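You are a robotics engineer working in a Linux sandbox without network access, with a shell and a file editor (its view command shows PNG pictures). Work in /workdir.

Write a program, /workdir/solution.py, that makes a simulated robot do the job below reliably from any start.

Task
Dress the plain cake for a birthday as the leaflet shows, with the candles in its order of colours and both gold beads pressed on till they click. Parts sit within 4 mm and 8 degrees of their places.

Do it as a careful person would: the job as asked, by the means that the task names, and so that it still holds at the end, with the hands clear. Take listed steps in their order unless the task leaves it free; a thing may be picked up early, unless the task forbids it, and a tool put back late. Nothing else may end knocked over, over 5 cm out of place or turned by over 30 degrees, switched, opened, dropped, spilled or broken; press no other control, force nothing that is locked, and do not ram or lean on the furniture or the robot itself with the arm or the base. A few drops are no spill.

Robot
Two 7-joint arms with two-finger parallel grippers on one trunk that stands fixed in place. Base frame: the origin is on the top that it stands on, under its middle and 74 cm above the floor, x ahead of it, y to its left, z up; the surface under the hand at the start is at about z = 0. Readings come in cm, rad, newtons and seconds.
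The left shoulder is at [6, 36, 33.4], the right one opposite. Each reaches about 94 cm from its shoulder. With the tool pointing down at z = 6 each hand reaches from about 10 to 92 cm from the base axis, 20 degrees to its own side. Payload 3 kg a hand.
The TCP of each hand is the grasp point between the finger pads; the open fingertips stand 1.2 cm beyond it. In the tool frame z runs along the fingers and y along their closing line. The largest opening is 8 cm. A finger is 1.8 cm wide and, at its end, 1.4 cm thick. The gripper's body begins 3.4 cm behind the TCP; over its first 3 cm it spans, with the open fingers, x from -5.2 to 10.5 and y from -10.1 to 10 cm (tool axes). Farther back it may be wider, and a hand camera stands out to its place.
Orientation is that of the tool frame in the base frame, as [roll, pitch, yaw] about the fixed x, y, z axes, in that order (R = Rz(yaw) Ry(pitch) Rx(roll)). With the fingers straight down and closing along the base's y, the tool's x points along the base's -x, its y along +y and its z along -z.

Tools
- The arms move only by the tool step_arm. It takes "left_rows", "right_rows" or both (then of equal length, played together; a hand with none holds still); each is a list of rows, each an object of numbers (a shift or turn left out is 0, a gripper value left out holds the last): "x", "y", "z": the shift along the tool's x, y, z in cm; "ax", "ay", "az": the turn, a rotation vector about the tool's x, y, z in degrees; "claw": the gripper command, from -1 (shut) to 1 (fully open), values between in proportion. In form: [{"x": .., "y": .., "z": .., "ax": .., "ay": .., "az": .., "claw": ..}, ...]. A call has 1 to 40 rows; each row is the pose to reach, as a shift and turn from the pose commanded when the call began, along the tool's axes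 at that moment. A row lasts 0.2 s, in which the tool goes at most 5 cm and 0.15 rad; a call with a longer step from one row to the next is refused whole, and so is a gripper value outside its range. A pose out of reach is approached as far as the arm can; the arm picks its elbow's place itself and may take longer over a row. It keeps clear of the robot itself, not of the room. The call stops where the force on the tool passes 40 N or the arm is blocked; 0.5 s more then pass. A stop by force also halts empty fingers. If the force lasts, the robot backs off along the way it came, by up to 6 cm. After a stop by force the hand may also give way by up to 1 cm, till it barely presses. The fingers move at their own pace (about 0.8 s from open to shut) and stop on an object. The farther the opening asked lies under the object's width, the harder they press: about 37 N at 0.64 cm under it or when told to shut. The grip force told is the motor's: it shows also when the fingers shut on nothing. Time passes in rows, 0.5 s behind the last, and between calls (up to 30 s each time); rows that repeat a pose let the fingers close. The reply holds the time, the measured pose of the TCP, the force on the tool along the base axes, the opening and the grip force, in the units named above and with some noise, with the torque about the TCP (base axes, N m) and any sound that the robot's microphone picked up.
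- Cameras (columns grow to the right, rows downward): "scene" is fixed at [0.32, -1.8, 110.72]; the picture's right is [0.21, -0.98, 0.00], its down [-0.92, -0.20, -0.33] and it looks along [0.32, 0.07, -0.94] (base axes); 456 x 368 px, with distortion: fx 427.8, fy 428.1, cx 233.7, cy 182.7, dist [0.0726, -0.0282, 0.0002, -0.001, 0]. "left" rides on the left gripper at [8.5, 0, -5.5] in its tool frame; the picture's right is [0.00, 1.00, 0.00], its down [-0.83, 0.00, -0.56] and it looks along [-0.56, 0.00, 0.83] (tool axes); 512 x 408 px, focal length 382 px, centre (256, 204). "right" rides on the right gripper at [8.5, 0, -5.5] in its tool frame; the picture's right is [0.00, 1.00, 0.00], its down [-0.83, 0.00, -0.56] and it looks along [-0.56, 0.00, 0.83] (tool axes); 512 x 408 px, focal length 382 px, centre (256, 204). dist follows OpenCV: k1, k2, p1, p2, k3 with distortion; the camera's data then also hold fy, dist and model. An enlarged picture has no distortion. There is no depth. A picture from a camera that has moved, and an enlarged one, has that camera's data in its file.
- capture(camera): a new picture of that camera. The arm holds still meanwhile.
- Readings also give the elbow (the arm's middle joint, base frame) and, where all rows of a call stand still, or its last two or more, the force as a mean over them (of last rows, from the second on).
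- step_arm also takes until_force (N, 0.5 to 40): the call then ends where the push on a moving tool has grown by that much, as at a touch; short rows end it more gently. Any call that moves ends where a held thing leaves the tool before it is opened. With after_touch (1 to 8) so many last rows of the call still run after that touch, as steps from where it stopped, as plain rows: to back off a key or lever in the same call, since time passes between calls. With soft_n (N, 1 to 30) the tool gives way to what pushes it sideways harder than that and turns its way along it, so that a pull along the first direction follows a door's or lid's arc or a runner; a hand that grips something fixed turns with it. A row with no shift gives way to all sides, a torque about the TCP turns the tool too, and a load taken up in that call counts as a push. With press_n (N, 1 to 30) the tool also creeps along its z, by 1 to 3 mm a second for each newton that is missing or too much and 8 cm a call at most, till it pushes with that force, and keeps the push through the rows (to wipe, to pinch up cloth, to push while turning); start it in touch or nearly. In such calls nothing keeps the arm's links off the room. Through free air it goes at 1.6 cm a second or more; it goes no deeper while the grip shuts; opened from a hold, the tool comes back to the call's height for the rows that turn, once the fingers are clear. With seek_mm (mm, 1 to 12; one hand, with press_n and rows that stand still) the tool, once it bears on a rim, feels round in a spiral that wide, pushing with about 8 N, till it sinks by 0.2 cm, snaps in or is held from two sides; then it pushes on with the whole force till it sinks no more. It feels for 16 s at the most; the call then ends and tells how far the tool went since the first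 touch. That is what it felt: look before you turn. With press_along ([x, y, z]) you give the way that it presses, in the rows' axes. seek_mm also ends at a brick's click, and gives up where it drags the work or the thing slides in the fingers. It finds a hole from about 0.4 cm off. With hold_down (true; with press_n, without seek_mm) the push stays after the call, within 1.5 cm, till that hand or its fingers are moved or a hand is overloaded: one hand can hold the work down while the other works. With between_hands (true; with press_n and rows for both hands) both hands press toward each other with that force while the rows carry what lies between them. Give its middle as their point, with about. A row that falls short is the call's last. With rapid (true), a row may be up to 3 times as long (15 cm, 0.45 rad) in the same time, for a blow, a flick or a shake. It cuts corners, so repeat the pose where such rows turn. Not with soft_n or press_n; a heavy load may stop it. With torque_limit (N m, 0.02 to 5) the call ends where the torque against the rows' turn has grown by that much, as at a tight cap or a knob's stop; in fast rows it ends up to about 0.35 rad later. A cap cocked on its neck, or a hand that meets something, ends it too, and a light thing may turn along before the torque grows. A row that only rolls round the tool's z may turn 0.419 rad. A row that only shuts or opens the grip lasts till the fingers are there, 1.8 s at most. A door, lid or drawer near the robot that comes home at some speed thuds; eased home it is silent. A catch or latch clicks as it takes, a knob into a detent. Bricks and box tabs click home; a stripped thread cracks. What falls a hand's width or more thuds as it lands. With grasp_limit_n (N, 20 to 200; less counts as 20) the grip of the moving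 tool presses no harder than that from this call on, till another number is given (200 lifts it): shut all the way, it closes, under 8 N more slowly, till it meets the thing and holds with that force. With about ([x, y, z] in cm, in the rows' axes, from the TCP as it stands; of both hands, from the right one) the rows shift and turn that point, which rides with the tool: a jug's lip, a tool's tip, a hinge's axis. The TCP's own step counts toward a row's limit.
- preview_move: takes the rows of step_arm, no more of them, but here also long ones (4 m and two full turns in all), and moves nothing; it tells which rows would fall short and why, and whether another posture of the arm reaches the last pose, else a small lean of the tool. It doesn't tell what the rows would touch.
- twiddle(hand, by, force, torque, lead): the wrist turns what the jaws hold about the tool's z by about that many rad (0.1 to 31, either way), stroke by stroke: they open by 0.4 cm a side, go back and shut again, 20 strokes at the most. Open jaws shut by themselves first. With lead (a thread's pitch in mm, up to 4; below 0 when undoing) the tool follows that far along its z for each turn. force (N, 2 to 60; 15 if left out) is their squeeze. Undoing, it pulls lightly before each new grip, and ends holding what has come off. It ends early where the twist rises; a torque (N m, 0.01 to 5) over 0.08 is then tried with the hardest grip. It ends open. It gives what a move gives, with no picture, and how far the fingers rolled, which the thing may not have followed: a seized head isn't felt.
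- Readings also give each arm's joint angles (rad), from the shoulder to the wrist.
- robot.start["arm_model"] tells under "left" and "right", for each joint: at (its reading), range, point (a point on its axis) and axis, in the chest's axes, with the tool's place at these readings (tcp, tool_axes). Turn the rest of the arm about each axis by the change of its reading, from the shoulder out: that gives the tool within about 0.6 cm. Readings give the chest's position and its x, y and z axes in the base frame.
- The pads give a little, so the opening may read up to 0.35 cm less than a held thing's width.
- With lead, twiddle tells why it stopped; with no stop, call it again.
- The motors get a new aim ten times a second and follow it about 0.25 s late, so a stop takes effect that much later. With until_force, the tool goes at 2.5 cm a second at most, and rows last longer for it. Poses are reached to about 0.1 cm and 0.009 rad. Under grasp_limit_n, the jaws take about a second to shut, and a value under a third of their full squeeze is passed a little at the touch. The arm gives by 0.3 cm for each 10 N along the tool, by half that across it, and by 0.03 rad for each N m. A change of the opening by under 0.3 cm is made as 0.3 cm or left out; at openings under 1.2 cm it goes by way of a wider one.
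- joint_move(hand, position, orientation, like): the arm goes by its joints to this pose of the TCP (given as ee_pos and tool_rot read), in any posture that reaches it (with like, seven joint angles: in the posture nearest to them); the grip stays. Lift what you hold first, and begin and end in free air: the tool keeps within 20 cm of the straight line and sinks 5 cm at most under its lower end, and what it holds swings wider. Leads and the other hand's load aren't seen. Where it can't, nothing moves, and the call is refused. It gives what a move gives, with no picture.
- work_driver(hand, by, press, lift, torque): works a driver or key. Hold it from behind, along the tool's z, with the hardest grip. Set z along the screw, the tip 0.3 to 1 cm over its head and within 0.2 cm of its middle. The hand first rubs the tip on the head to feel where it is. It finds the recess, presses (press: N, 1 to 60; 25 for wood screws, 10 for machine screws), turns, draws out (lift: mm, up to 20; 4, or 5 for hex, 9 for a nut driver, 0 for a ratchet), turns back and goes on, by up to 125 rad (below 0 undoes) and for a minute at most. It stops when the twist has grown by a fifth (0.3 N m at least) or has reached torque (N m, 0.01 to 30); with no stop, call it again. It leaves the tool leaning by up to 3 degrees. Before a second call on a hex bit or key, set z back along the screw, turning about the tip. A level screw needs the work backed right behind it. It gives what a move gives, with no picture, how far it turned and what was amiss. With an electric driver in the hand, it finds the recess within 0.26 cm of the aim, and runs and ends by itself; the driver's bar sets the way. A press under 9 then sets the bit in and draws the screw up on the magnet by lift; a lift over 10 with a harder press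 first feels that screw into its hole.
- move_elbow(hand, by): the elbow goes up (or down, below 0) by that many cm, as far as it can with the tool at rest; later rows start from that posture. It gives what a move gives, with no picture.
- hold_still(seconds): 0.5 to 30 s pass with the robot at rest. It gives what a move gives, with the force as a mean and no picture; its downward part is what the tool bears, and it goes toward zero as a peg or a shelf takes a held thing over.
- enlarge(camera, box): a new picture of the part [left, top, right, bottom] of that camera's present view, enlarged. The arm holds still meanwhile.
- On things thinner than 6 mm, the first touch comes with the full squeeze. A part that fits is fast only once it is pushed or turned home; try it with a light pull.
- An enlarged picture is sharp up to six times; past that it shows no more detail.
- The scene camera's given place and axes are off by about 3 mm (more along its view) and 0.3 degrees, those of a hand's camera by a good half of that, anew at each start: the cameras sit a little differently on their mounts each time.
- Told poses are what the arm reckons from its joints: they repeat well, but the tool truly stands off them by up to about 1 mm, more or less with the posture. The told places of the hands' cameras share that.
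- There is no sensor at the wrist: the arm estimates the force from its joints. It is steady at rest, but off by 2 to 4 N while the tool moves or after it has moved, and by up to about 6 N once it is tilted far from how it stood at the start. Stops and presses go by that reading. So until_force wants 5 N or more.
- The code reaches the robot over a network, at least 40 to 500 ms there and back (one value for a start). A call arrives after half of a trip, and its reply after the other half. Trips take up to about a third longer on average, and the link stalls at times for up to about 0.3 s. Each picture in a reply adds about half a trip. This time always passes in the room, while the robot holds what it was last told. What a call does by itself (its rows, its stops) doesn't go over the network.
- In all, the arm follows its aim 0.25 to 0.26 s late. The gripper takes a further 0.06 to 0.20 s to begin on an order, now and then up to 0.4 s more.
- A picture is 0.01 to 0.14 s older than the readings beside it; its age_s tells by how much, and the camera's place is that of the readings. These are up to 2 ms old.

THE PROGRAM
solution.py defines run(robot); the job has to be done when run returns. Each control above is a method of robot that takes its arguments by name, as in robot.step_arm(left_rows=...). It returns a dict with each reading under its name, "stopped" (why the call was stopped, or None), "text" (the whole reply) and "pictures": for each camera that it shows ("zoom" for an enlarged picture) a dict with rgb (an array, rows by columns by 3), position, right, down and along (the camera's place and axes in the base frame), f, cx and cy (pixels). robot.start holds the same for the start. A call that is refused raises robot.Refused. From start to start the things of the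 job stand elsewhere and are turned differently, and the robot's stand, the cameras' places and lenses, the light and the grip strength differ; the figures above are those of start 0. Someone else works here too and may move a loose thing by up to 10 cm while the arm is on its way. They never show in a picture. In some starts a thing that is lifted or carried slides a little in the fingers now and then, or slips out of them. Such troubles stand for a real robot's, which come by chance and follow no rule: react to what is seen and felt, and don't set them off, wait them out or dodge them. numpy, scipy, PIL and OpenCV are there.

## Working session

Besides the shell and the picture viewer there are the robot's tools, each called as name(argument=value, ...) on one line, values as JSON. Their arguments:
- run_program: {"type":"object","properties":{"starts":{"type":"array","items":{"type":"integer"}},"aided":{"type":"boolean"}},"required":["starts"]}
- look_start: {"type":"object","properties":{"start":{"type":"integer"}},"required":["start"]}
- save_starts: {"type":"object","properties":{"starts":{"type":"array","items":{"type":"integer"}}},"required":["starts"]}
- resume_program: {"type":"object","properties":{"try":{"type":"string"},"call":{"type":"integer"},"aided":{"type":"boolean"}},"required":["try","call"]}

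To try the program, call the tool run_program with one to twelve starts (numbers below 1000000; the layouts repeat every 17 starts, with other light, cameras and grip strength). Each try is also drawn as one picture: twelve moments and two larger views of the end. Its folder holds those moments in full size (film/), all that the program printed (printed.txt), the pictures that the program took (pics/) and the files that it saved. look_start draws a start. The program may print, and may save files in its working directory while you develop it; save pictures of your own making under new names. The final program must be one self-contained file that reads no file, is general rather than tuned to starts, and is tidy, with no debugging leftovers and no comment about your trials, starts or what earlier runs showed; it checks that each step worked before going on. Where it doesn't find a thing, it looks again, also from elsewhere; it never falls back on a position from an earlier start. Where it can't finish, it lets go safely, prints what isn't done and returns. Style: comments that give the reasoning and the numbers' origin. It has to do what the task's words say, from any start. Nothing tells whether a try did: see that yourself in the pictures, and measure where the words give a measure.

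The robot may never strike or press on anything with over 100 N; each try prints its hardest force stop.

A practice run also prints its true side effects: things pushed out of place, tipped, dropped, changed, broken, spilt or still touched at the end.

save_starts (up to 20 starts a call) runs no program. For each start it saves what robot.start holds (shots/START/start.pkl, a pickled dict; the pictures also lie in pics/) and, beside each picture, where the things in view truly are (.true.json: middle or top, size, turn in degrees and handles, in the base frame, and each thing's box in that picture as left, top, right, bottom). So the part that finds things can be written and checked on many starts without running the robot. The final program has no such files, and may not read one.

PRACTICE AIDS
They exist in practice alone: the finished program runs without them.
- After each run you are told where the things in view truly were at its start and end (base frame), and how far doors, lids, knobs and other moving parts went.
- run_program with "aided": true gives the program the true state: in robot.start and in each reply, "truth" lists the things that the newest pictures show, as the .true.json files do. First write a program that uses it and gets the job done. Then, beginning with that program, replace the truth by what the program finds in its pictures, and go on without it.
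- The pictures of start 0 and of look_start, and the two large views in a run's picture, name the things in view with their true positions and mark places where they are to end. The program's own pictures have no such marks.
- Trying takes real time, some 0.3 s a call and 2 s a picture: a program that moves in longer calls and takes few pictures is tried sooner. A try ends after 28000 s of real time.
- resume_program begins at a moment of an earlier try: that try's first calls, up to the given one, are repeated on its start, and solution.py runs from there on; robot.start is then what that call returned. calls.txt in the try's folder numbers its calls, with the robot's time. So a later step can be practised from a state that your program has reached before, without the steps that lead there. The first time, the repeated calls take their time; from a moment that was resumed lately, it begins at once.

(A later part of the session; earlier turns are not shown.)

```bash
cd /workdir && wc -l src/*.py
```

```text
   106 src/p1_base.py
   342 src/p2_fit.py
   252 src/p3_body.py
   280 src/p4_parts.py
   192 src/p5_arm.py
   311 src/p6_scene.py
   461 src/p7_plan.py
   619 src/p8_job.py
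  2563 total
Run 036 (aided 2,4,7,9,10,11,14,15,16): all ok but 4 (bead by right base: 'left hand fell short')
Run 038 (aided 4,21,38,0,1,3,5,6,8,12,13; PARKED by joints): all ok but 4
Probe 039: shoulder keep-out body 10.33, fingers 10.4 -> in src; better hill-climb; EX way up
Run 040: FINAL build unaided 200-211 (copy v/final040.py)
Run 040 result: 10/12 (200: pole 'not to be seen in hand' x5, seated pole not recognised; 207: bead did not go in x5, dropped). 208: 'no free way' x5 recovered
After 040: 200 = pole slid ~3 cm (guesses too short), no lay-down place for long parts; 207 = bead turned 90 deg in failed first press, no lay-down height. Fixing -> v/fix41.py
```

```bash
cd /workdir && cat src/p8_job.py | head -420
```

```text
# ---------------------------------------------------------------- the job

class Place:
    """Where one part belongs: in a hole of the cake, or on the parts that fill other places."""

    def __init__(self, name, kind, colour=None, hole=None, on=(), after=()):
        self.name, self.kind, self.colour, self.hole, self.on = name, kind, colour or kind.colours[0], hole, on
        self.needs, self.part = [*on, *after], None

    def marks(self, scene):
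        """The things whose poses fix this place."""
        return [place.part for place in self.on] or [scene.cake]

    def mouths(self, scene):
        """The points at which the part first meets what takes it."""
        if self.on:
            return np.array([apply(part.estimate.T, EZ * part.kind.shape.solids[0].high[2])
                             for part in self.marks(scene)])
        return apply(scene.cake.estimate.T, [(*self.hole, CAKE_TOP)])

    def goal(self, scene):
        mouths = self.mouths(scene)
        along = mouths[-1] - mouths[0] if len(mouths) > 1 else scene.cake.estimate.T[:3, 0]
        return pose(mouths.mean(0) - EZ * self.kind.entry, turn_z(np.arctan2(along[1], along[0])))

    def holds(self, scene, part):
        """Whether a part sits here. In its hole it slides home by itself; out of it, it leans or is over 1 cm high."""
        near = norm(part.estimate.centre - apply(self.goal(scene), self.kind.shape.centre)) < 0.6
        return near and (part.clicked if self.kind is BEAD else angle_between(part.estimate.T[:3, 2], EZ) < 8 * DEG)

    def is_bare(self, scene, view):
        """Whether the pink ring shows that a holder would cover. By its edges alone it passes for the holder's cup."""
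        if self.kind is not HOLDER:
            return False
        ring = apply(scene.cake.estimate.T, circle_edges((*self.hole, CAKE_TOP), 0.68, 0.1, 1, 0)[:, :3])
        seen = [nearest_colour(tint_at(view, point[None]), ('white', 'pink', *CANDLE_COLOURS)) for point in ring]
        return seen.count('pink') > len(seen) / 6

    def expected(self, scene, depth_doubt):
        """Where a part that sits here must be, give or take the fit's play and the arm's error."""
        goal = self.goal(scene)
        return Estimate.about(self.kind.shape, goal, (0.08, 0.08, depth_doubt), np.array([0.5, 0.5, 0.3]) * DEG,
                              pivot=goal[:3, 3] + EZ * self.kind.entry)


class Job:
    # Places on the table to look down on. The first three show its middle and both sides; the rest, its fringes.
    OUTLOOKS = [np.array((x, y, 0.0)) for x, y in ((36, 0), (36, -30), (36, 30), (22, -12), (22, 12), (48, -42),
                                                   (48, 42), (24, -54), (24, 54), (44, 0))]
    ROUNDS = 14     # steps (picks, hand-overs, tries to place) that one part may take

    def __init__(self, robot):
        self.arms = {side: Arm(robot, side) for side in SHOULDER}
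        self.scene, self.places = Scene(robot.start['pictures']['scene']['position']), []
        self.shunned = []       # the (side, tool pose) pairs that have been tried for the present place
        self.refuted = []       # the (kind, centre) pairs of finds that a closer look has not borne out
        self.last_seen, self.cake_in_doubt = None, False

    # ------------------------------------------------------------ getting about

    def travel(self, arm, joints, make_room=True):
        """Takes an arm through free air; the other one first gets out of its way."""
        other = self.arms[OTHER[arm.side]]
        if make_room:
            self.travel(other, PARKED, make_room=False)
        if apart(arm.side, arm.joints, joints) < 1:
            return
        for tries_left in range(5, -1, -1):
            try:
                for stop in Router(arm, joints, self.scene.world() + other.body()).stops():
                    arm.swing(stop)
                    self.check_load(arm)
                break
            except Blocked as blocked:
                if arm.is_at(forward(arm.side, joints)[0]):
                    break
                self.scene.barred.append((arm.side, blocked.joints))
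                if not tries_left or not self.scene.world().allows(arm.side, joints):
                    raise
        arm.rest()
        self.check_load(arm)

    def check_load(self, arm):
        """If the part has slipped out, it is noted as lying somewhere below the hand."""
        if arm.has_lost():
            part = arm.let_go(arm.grip.opening)
            self.lose(part, part.estimate.centre)
            raise Trouble(f'the {part.kind.name} slipped out of the hand')

    def lose(self, part, near):
        self.scene.parts = [other for other in self.scene.parts if other is not part]
        self.last_seen = self.scene.surface(near)

    def refute(self, part):
        """A part has been moved, or it never was one. Others are looked for before the same find counts again."""
        self.refuted.append((part.kind, part.estimate.centre))
        self.lose(part, part.estimate.centre)

    def go_look(self, target, distance, slants, facing=None, without=None):
        """Brings a free hand's camera to look at a target, and returns that arm."""
        free = [arm for arm in self.arms.values() if not arm.part]
        arm, joints = viewpoint(free, self.scene.world(without), target, distance, slants, facing)
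        self.travel(arm, joints)
        return arm

    # ------------------------------------------------------------ finding things

    def find_leaflet(self):
        """Finds the leaflet, which stands at the back of the table, and returns the candles' colours in its order."""
        for y in (0, 20, -20, 40, -40, 10, -10):
            with contextlib.suppress(*TROUBLES):
                return self.read_leaflet(y)
            self.scene.leaflet = None
        raise Trouble('the leaflet could not be read')

    def read_leaflet(self, y):
        arm = self.go_look(np.array([42, y, 27.0]), 30, (42, 35), facing=np.pi)
        view = arm.picture()
        arm.calibrate(view)
        lean = turn(EX * LEAFLET_LEAN)
        guesses = [Estimate.about(LEAFLET, pose((x, y + dy, 0.8), turn_z((yaw - 90) * DEG) @ lean),
                                  (1, 2.5, 0.1), (0.005, 0.005, 2 * DEG))
                   for x in range(40, 59, 3) for dy in (-16, -8, 0, 8, 16) for yaw in (-8, -4, 0, 4, 8)]
        self.scene.leaflet = fit = best_fits(guesses, view, 6)[0]
        drawn = apply(fit.T, DRAWN_CANDLES)
        if fit.support <= 0.35 or not view.shows(view.project(drawn), 20).all():
            raise Trouble('the leaflet is not in view')
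        view = arm.picture(drawn, 8)
        fit = fit.loosened(0.1).fitted([view])
        stroke = np.outer(np.linspace(-0.5, 0.5, 11), EY)
        readings = []
        # The strokes are 4 mm wide, so a few sideways shifts are tried and the clearest reading is kept.
        for shift in np.linspace(-0.2, 0.2, 9):
            seen = np.array([tint_at(view, apply(fit.T, at + stroke + EX * shift)) for at in DRAWN_CANDLES])
            match = (seen - seen.mean(0)) @ unit([TINTS[colour] for colour in CANDLE_COLOURS]).T
            order = linear_sum_assignment(-match)[1]
            readings.append((match[range(5), order].min(), [CANDLE_COLOURS[i] for i in order]))
        clarity, order = max(readings)
        if clarity <= 0.1:
            raise Trouble('its colours are unclear')
        return order

    def look_for_cake(self, arm, view):
        middle = rosette_ring(view)
        return self.scene.fit_cake(arm.picture([middle + EZ * CAKE_TOP], 9), middle)

    def find_cake_again(self):
        for place in [self.scene.cake.estimate.centre] + self.OUTLOOKS[:3]:
            arm = self.go_look(place, 50, (0, 15, 30))
            if self.look_for_cake(arm, arm.picture()):
                return
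        raise Trouble('the cake cannot be found')

    def find_board(self, near):
        arm = self.go_look(near, 50, (0, 10, 20))
        for T, half in patches(arm.picture(), 'teal', 0.8, 1):
            if half.min() > 11 and norm(T[:2, 3] - near[:2]) < 20:
                if board := self.scene.fit_board(arm.picture([T[:3, 3]], 16), T):
                    # What stands in a rack shows best from the side.
                    slots, T = apply(self.scene.boards[board], board.slots) + EZ * 5, self.scene.boards[board]
                    arm = self.go_look(slots.mean(0), 38, (30, 20, 40, 10), np.arctan2(-T[1, 1], -T[0, 1]))
                    return self.scene.take_stock(arm.picture(slots, 7), board)

    def find_tray(self, near):
        arm = self.go_look(near, 45, (0, 10, 20))
        for T, half in patches(arm.picture(), 'blue', TRAY_TOP, 3)[:1]:
            self.scene.fit_tray(arm.picture([T[:3, 3] + EZ * TRAY_TOP], 11), T)

    def survey(self):
        """Finds the cake, the tray and the boards with what stands in their racks."""
        for count, place in enumerate(self.OUTLOOKS):
            if count >= 3 and self.scene.cake and len(self.scene.boards) == len(BOARDS):
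                return
            with contextlib.suppress(*TROUBLES):
                self.survey_round(place)
        if not self.scene.cake:
            raise Trouble('the cake cannot be found')

    def survey_round(self, place):
        arm = self.go_look(place, 55, (0, 10, 20))
        view = arm.picture()
        arm.calibrate(view)
        if not self.scene.cake:
            self.look_for_cake(arm, view)
        for T, half in patches(view, 'teal', 0.8, 1):
            if half.min() > 5 and all(norm(T[:3, 3] - known[:3, 3]) > 16 for known in self.scene.boards.values()):
                self.find_board(T[:3, 3])
        for T, half in patches(view, 'blue', TRAY_TOP, 3)[:1] if self.scene.tray is None else ():
            self.find_tray(T[:3, 3])

    def missing(self):
        """The kind and colour of each part that the job needs and whose whereabouts are not known."""
        wanted = [(place.kind, place.colour) for place in self.places]
        for part in self.scene.parts + [arm.part for arm in self.arms.values() if arm.part]:
            if (part.kind, part.colour) in wanted:
                wanted.remove((part.kind, part.colour))
        return wanted

    def search(self, outlooks, cake_weight):
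        """Looks down from one place after another till no loose part is missing."""
        for place, height, slants in outlooks:
            if not self.missing():
                return
            with contextlib.suppress(*TROUBLES):
                self.scan(self.go_look(place, height, slants), cake_weight)

    def scan(self, arm, cake_weight):
        view = arm.picture()
        for colour in dict.fromkeys(colour for _, colour in self.missing()):
            for spot in itertools.islice(self.scene.spots(view, colour, cake_weight), 8):
                kinds = dict.fromkeys(kind for kind, wanted in self.missing() if wanted == colour)
                if not kinds:
                    break
                self.examine(arm, spot, kinds, colour)

    def examine(self, arm, spot, kinds, colour):
        view = arm.picture([spot + EZ], 2.5 * max(kind.shape.reach for kind in kinds))
        fit, kind = max(((self.scene.identify(view, kind, spot)[0], kind) for kind in kinds),
                        key=lambda entry: entry[0].evidence)
        refuted = any(k is kind and norm(at - fit.centre) < 2 for k, at in self.refuted)
        new = not refuted and not self.scene.is_taken(fit.centre)
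        # From above, a holder has much the outline of a bead.
        if fit.support > 0.5 and fit.evidence > 1.5 and has_colour(view, kind, fit.T, colour) and new:
            self.scene.parts.append(Part(kind, colour, fit))

    def search_everywhere(self, near=None):
        """The cake is full of gleams and pink, so it is searched only near where a part was lost, or late."""
        if near is not None:
            self.search([(near, 42, (0, 10, 20)), (near, 36, (35, 25))], 0.3)
        self.search([(place, 55, (0, 10, 20)) for place in self.OUTLOOKS[2::-1] + self.OUTLOOKS[3:5]], 0)
        self.search([(place, 50, (10, 0, 20)) for place in self.OUTLOOKS], 0.3)

    def is_filled(self, place):
        """Looks whether a part that has gone missing has slid into its place by itself."""
        part = Part(place.kind, place.colour, place.expected(self.scene, 0.2))
        # Till the picture tells, the arms have to keep clear of it.
        self.scene.parts.append(part)
        try:
            arm = self.go_look(part.estimate.centre, 34, (45, 35, 55), without=part)
            view = arm.picture(apply(part.estimate.T, part.kind.shape.box), 1.5)
            if (self.sits(view, part, place) and part.estimate.support > 0.5
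                    and has_colour(view, part.kind, part.estimate.T, part.colour)):
                place.part, part.place = part, place
        finally:
            if not place.part:
                self.scene.parts.remove(part)
        return place.part is part

    def study(self, part):
        """Makes sure how a loose part lies: from above, then aslant till one reading stands out."""
        kind, centre = part.kind, part.estimate.centre
        distance = 20 + 1.5 * kind.shape.reach
        try:
            arm = self.go_look(centre, distance, (0, 10, 20, 30, 45), without=part)
        except Trouble:
            self.refute(part)
            raise
        view = arm.picture([centre], kind.shape.reach + 2.5)
        rivals, reading = self.scene.identify(view, kind, self.scene.surface(centre), part), 1
        for turned in (0, 2, -2) if rivals[0].support > 0.45 else ():
            T = rivals[0].T
            # A banner is looked at from its flat side, anything else from its foot's.
            side = -T[:3, 2] if kind.round else T[:3, 1] * np.sign(T[:3, 1] @ (view.eye - rivals[0].centre + EX))
            facing = np.arctan2(side[1], side[0]) + turned if turned or np.hypot(*side[:2]) > 0.4 else None
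            try:
                arm = self.go_look(rivals[0].centre, distance, (40, 30, 50, 20), facing, part)
            except Trouble:
                continue
            view = arm.picture([rivals[0].centre], kind.shape.reach + 1.5)
            rivals = best_fits([rival.loosened(0.12, 2 * DEG) for rival in rivals], view, 5, self.scene.screens(part))
            unlike = [rival for rival in rivals if angle_between(rival.T[:3, 2], rivals[0].T[:3, 2]) > 15 * DEG
                      and (kind.round or abs(rival.T[:3, 2] @ rivals[0].T[:3, 2]) < 0.9)]
            # Glare may wash out the banner's words, which alone tell its top from its foot.
            reading = uprightness(view, rivals[0]) if kind is BANNER else 1
            if (rivals[0].support > 0.5 and abs(reading) > 0.28
                    and all(rivals[0].evidence > rival.evidence + 1 for rival in unlike)):
                break
        if rivals[0].support < 0.45 or self.scene.is_taken(rivals[0].centre, part):
            self.refute(part)
            raise Trouble(f'the {kind.name} is no longer where it was')
        part.estimate, part.eye = self.scene.settled(rivals[0], kind), view.eye
        # One that stands is seldom upside down, so that takes a clear reading.
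        if reading < -0.25 * abs(part.estimate.T[2, 2]):
            part.estimate.T = part.estimate.T @ pose(2 * kind.shape.centre, turn_y(np.pi))

    # ------------------------------------------------------------ handling a part

    def pick(self, part, place):
        if not part.racked:
            self.study(part)
        if place.holds(self.scene, part):
            place.part, part.place = part, place
            return
        if part.clicked:
            raise Trouble('it is fast on a pole that is out of place')
        kind = part.kind
        part.origin = part.estimate.T
        part.crowded = elbow_room(self.scene.world(part), part.estimate.centre[None])[0] < 7
        planner = Planner(self.scene, part, place.goal(self.scene), self.shunned)
        # A part that is hemmed in gets a rough grip only at the second time of asking; its neighbours may go first.
        plan = planner.picking() or (part.failures > 1 and not part.racked and planner.rough_picking())
        if not plan:
            raise Trouble(f'there is no way to take the {kind.name}')
        side, grip, stance = plan
        arm = self.arms[side]
        self.shunned.append((side, stance.tool))
        self.travel(arm, stance.joints)
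        arm.open_to(grip.opening)
        try:
            for above, stray in ((stance.rise, NUDGED), (0, None)):
                view, screens = arm.picture(apply(part.estimate.T, kind.shape.box), 1), self.scene.screens(part)
                # From some heights a finger hides a small part; that picture then tells nothing.
                if part.estimate.in_view(view, screens)[3].sum() > 2 and not part.follow(view, screens, stray):
                    if part.racked:
                        self.lose(part, part.estimate.centre)
                    raise Trouble(f'the {kind.name} has moved')
                target = aim(stance.tool, kind, part.estimate.T, grip.held)
                # Hard by a shoulder, a slightly shallower grip is better than one that the robot refuses.
                lack = SNUG + 0.02 - room_to_shoulders(hand_points(target, grip.opening))
                target = shifted(target, outward(target) * np.clip(lack, 0, 0.2))
                self.keep_to_plan(arm, target, stance, grip.opening, part)
                arm.reach(shifted(target, EZ * above))
            arm.shut_on(part, grip)
            part.racked = False
            self.scene.parts.remove(part)
        except TROUBLES:
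            arm.open_to(grip.opening)
            raise
        finally:
            arm.withdraw(stance)
        self.check_load(arm)

    def keep_to_plan(self, arm, target, stance, opening, part=None):
        """A corrected pose may differ a little from the planned one, as long as the hand still has room."""
        shift = norm(target[:3, 3] - stance.tool[:3, 3])
        twist = Rotation.from_matrix(target[:3, :3].T @ stance.tool[:3, :3]).magnitude()
        tips, rest = self.scene.world(part).hand_room(shifted(target, EZ * 0.15)[None], opening, 1)[:, 0]
        if shift > 1 or twist > 12 * DEG or tips <= 0 or rest < -0.05:
            raise Trouble(f'the {arm.side} hand needs a new plan')

    def see_load(self, arm, view, screens):
        """Measures how the part sits in the fingers now; it may have slid or turned between the pads."""
        self.check_load(arm)
        fit = best_fits([arm.held.loosened(0.01, 0.1 * DEG).favoured(0).moved(arm.tool)], view, 1, screens)[0]
        slid = best_fits([guess.moved(arm.tool) for guess in arm.slides()], view, 8, screens)[0]
        # Of so many guesses one always suits a little better by chance. A real slide gains a sixth of the edges.
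        if slid.evidence > fit.evidence + 0.13 * max(fit.exposed, slid.exposed, 8):
            fit = slid
        if fit.support > 0.35:
            arm.held = fit.moved(inverse(arm.tool))
        return fit.support > 0.35

    def hand_over(self, giver, meeting):
        taker, part, grip = self.arms[OTHER[giver.side]], giver.part, meeting.grip
        self.travel(giver, meeting.giver)
        taker.open_to(grip.opening)
        self.travel(taker, meeting.taker, make_room=False)
        giver.rest()
        self.see_load(giver, giver.picture(), [taker.screen()])
        part.estimate, start = giver.held.moved(giver.tool).loosened(0.1), taker.tool
        try:
            for short, stray in ((2, (0.4, 8 * DEG)), (0, None)):
                view = taker.picture(apply(part.estimate.T, part.kind.shape.box), 1)
                if not part.follow(view, [giver.screen()], stray):
                    raise Trouble(f'the {part.kind.name} is not to be seen in the other hand')
                giver.held = part.estimate.moved(inverse(giver.tool))
                target = aim(start, part.kind, part.estimate.T, grip.held)
                if hand_world(giver.tool, giver.opening).hand_room(target[None], grip.opening, 1).min() <= 0:
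                    raise Trouble('the hands need a new plan')
                taker.reach(target @ pose(-EZ * short), guard=12)
            taker.shut_on(part, grip)
        except TROUBLES:
            taker.open_to(grip.opening)
            taker.glide(start)
            giver.rest()
            raise
        giver.let_go(giver.grip.opening)
        giver.glide(giver.tool @ pose(-EZ * BACK), 1.0)
        self.travel(giver, PARKED, make_room=False)

    def lay_down(self, arm, stance):
        self.travel(arm, stance.joints)
        # The guard ends the way down if the part meets the table early.
        arm.reach(shifted(stance.tool, EZ * stance.rise))
        arm.glide(stance.tool, 0.2, guard=6)
        self.check_load(arm)
        self.scene.parts.append(arm.let_go(for_leaving(arm.grip).opening))
        arm.withdraw(stance)

    def look_ahead(self, arm, place, marks, stray=None):
        """Measures the held part, and the things that fix its place, in one picture. Tells whether they are there."""
        shape = place.kind.shape
        points = np.vstack([place.mouths(self.scene), apply(arm.tool @ arm.held.T, shape.box)])
        view = arm.picture(points, 1.5) if place.on else arm.picture()
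        if not self.see_load(arm, view, self.scene.screens()):
            raise Trouble(f'the {place.kind.name} is not to be seen in the hand')
        return all([mark.follow(view, self.scene.screens(mark) + [(shape, arm.tool @ arm.held.T)], stray)
                    for mark in marks])

    def sight_place(self, arm, place, stance):
        """Finds a place exactly, from high enough for the held part not to hide it."""
        for under in place.on:
            under.part.estimate = under.expected(self.scene, 0.03)
        # A slanting camera may have to come lower to show the place at all.
        if not arm.outlook().shows(arm.outlook().project(place.mouths(self.scene)), 40).all():
            arm.reach(shifted(stance.tool, EZ * stance.rise))
        start, asides = arm.tool, [0]
        if place.kind is BANNER:
            # The camera looks along the banner, which hides the poles unless the hand steps aside.
            world = self.scene.world()
            asides = [y for y in (3.5, -3.5) if world.hand_room((start @ pose(EY * y))[None], 1, 2).min() > 1] or [0]
        for y, stray in zip(asides, (NUDGED, None)):
            if y:
                arm.reach(start @ pose(EY * y))
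            if not self.look_ahead(arm, place, place.marks(self.scene), stray) and stray:
                self.cake_in_doubt = True
                raise Trouble('its place is not where it was')

    def line_up(self, arm, place, stance):
        """Brings the part to 4 mm over its place. Returns the tool's pose at home."""
```

```bash
cd /workdir && sed -n 420,620p src/p8_job.py
```

```text
        """Brings the part to 4 mm over its place. Returns the tool's pose at home."""
        kind = place.kind
        self.sight_place(arm, place, stance)
        # One camera tells least well how far off the part is, so a second and third try allow for that either way.
        ahead = unit((arm.tool @ MOUNT)[:3, 2] * (1, 1, 0)) * (0, 0.15, -0.15)[(arm.setbacks - 1) % 3]
        for count, gap in enumerate((2.0, 0.4, 0.4, 0.4)):
            if count > 1:
                self.look_ahead(arm, place, [] if place.on else place.marks(self.scene))
            home = shifted(aim(stance.tool, kind, place.goal(self.scene), arm.held.T), ahead)
            self.keep_to_plan(arm, shifted(home, EZ * kind.slide), stance, for_leaving(arm.grip).opening)
            over = shifted(home, EZ * (kind.entry + gap))
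            miss = (over - arm.tool) @ arm.held.T[:, 3]
            if count > 1 and norm(miss[:2]) < 0.05 and abs(miss[2]) < 0.2:
                break
            arm.reach(over, 1.0)
        return home

    def press_bead(self, arm, home):
        """Pushes the bead down its pole a millimetre at a time till it clicks, which takes 25 N at the most."""
        idle, start, clicks, pushed = arm.force[2], arm.tool, arm.clicks, 0
        while arm.clicks == clicks and arm.force[2] - idle < 32 and pushed < 3.6:
            step = 0.12 if arm.force[2] - idle > 4 or arm.tool[2, 3] < home[2, 3] + 0.6 else 0.25
            arm.glide(shifted(arm.tool, -EZ * step))
            pushed += step
            # The bead slides freely till it is home, and the pole then sinks a millimetre a newton. So a push that
            # builds up any higher means that the bead sits on the pole's end, and more would turn it in the fingers.
            if arm.force[2] - idle > 7 and arm.tool[2, 3] > home[2, 3] - 0.05:
                break
        # Pressed all the way down, it is home even if the click was not heard.
        bottomed = arm.force[2] - idle >= 32 and abs(arm.tool[2, 3] - home[2, 3]) < 0.25
        # The arm is a spring: it is eased back before the fingers open.
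        arm.rise(max(pushed - (start[2, 3] - arm.tool[2, 3]), 0))
        return bottomed or arm.clicks > clicks

    def push_home(self, arm, kind, home):
        """Lowers a loosely fitting part, the first bit slowly. Once it is well in, it may slide the rest by itself."""
        idle = arm.force[2]
        for left, step, guard in ((kind.entry - 0.5, 0.08, 6), (kind.slide, 0.25, 8)):
            if arm.glide(shifted(home, EZ * left), step, guard)['stopped']:
                break
        return arm.tool[2, 3] - home[2, 3] < 0.5 * kind.entry and arm.force[2] - idle < 10

    def insert(self, arm, place, stance):
        self.shunned.append((arm.side, stance.tool))
        self.travel(arm, stance.joints)
        kind, part = place.kind, arm.part
        try:
            home = self.line_up(arm, place, stance)
            went_in = self.press_bead(arm, home) if kind is BEAD else self.push_home(arm, kind, home)
            # A part that has slipped out this close to its place may well have slid into it.
            if not went_in and not arm.has_lost():
                raise Trouble('it did not go in')
            part.clicked = went_in and kind is BEAD
            self.scene.parts.append(arm.let_go(for_leaving(arm.grip).opening))
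        finally:
            arm.withdraw(stance)
        view = arm.picture(apply(place.goal(self.scene), kind.shape.box), 1.5)
        if not self.sits(view, part, place) and not part.clicked:
            raise Trouble('it is not seen to sit right')
        place.part, part.place = part, place

    def sits(self, view, part, place):
        part.estimate = place.expected(self.scene, 0.2)
        return (part.follow(view, self.scene.screens(part), (0.4, 3 * DEG)) and place.holds(self.scene, part)
                and not place.is_bare(self.scene, view))

    def fill(self, place):
        """Gets one place filled, deciding anew after each step from what is known then."""
        self.shunned, troubles = [], []
        for _ in range(self.ROUNDS):
            try:
                self.advance(place)
                troubles.clear()
            except TROUBLES as trouble:
                print(f'{place.name}: {trouble}')
                troubles.append(str(trouble))
            # The same trouble five times running will not go away; it may once other parts are out of the way.
            if place.part or troubles[-5:].count(troubles and troubles[-1]) == 5:
                break
        self.empty_hands()

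    def advance(self, place):
        for arm in self.arms.values():
            if arm.part:
                arm.rest()
                self.check_load(arm)
        if self.cake_in_doubt:
            self.cake_in_doubt = False
            self.find_cake_again()
        arm = next((arm for arm in self.arms.values() if arm.part), None)
        if arm is None:
            with contextlib.suppress(*TROUBLES):
                if (place.kind, place.colour) in self.missing() and self.is_filled(place):
                    return
            for board, T in list(self.scene.boards.items()):
                if board.kind is place.kind and (place.kind, place.colour) in self.missing():
                    self.find_board(T[:3, 3])
            if (place.kind, place.colour) in self.missing():
                self.search_everywhere(self.last_seen)
            parts = [part for part in self.scene.parts
                     if not part.place and (part.kind, part.colour) == (place.kind, place.colour)]
            if not parts:
                self.refuted.clear()
                raise Trouble('it cannot be found')
            goal = place.goal(self.scene)[:3, 3]
            part = min(parts, key=lambda part: norm(part.estimate.centre - goal) + 8 * part.failures)
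            part.failures += 1
            return self.pick(part, place)
        planner = Planner(self.scene, arm.part, place.goal(self.scene), self.shunned)
        grip = arm.grip._replace(held=arm.held.T)
        arm.setbacks += 1
        if arm.setbacks <= 3 and (stance := planner.placing(arm.side, grip)):
            self.insert(arm, place, stance)
        elif arm.setbacks <= 4 and (meeting := planner.handing_over(arm.side, grip)):
            self.hand_over(arm, meeting)
        elif stance := planner.laying_down(arm.side, grip, afresh=arm.setbacks > 3):
            self.lay_down(arm, stance)
        elif arm.setbacks <= 6 and (stance := planner.placing(arm.side, grip, anyhow=True)):
            self.insert(arm, place, stance)
        elif stance := planner.laying_down(arm.side, grip, anyhow=True):
            self.lay_down(arm, stance)
        else:
            raise Trouble('there is no way on with this grip')

    def empty_hands(self):
        """Puts down what is still held: at an open place if there is a way, or else gently straight below."""
        for arm in self.arms.values():
            if arm.part:
                planner = Planner(self.scene, arm.part, None, [])
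                with contextlib.suppress(*TROUBLES):
                    if stance := planner.laying_down(arm.side, arm.grip._replace(held=arm.held.T), anyhow=True):
                        self.lay_down(arm, stance)
            if arm.part:
                drop = arm.tool[2, 3] - self.scene.surface(arm.tool[:3, 3])[2]
                arm.glide(shifted(arm.tool, -EZ * drop), 1.0, guard=6)
                self.scene.parts.append(arm.let_go(arm.grip.opening))
                arm.rise(10)

    # ------------------------------------------------------------ the whole

    def lay_out(self, colours):
        """The places in the leaflet's order. The arc is filled from its middle, where fingers have the least room."""
        poles = [Place(f'{side} pole', POLE, hole=hole) for side, hole in zip(('left', 'right'), POLE_HOLES)]
        banner = Place('banner', BANNER, on=poles)
        beads = [Place(f'bead on the {pole.name}', BEAD, on=[pole], after=[banner]) for pole in poles]
        holders = [Place(f'holder {i + 1}', HOLDER, hole=hole) for i, hole in enumerate(HOLDER_HOLES)]
        candles = [Place(f'{colour} candle', CANDLE, colour, on=[holder]) for colour, holder in zip(colours, holders)]
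        self.places = [*poles, banner, *beads] + [row[i] for row in (holders, candles) for i in (2, 1, 3, 0, 4)]

    def inspect(self):
        """Looks at the work from up to four sides. A part that none of them shows in its place is to be done again."""
        doubtful = [place for place in self.places if place.part]
        for facing in (np.pi, 2, -2, None):
            if not doubtful:
                return
            with contextlib.suppress(*TROUBLES):
                middle = self.scene.cake.estimate.centre + EZ * 5
                view = self.go_look(middle, 34, (45, 35, 55), facing).picture([middle], 12)
                doubtful = [place for place in doubtful if not self.sits(view, place.part, place)]
                if len(doubtful) > len(self.places) / 2:
                    self.find_cake_again()
        # What carries a part that is seen to sit right must sit right itself.
        for place in doubtful[::-1]:
            if not any(place in other.needs and other.part for other in self.places):
                place.part.place = None
                place.part = None

    def dress_cake(self):
        for arm in self.arms.values():
            arm.rise(14)
        self.lay_out(self.find_leaflet())
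        self.survey()
        self.search_everywhere()
        for _ in range(3):
            for place in self.places:
                if not place.part and all(other.part for other in place.needs):
                    self.fill(place)
            self.inspect()
            if all(place.part for place in self.places):
                return

    def finish(self):
        """Lets go of everything, clears the hands and tells what is not done."""
        with contextlib.suppress(*TROUBLES):
            self.empty_hands()
        for arm in self.arms.values():
            with contextlib.suppress(*TROUBLES):
                self.travel(arm, PARKED, make_room=False)
        undone = [place.name for place in self.places if not place.part] if self.places else ['everything']
        print('Not done: ' + ', '.join(undone) if undone else 'The cake is dressed.')


def run(robot):
    job = Job(robot)
    try:
        job.dress_cake()
    except TROUBLES as trouble:
        print('Stopped:', trouble)
    finally:
        job.finish()
```

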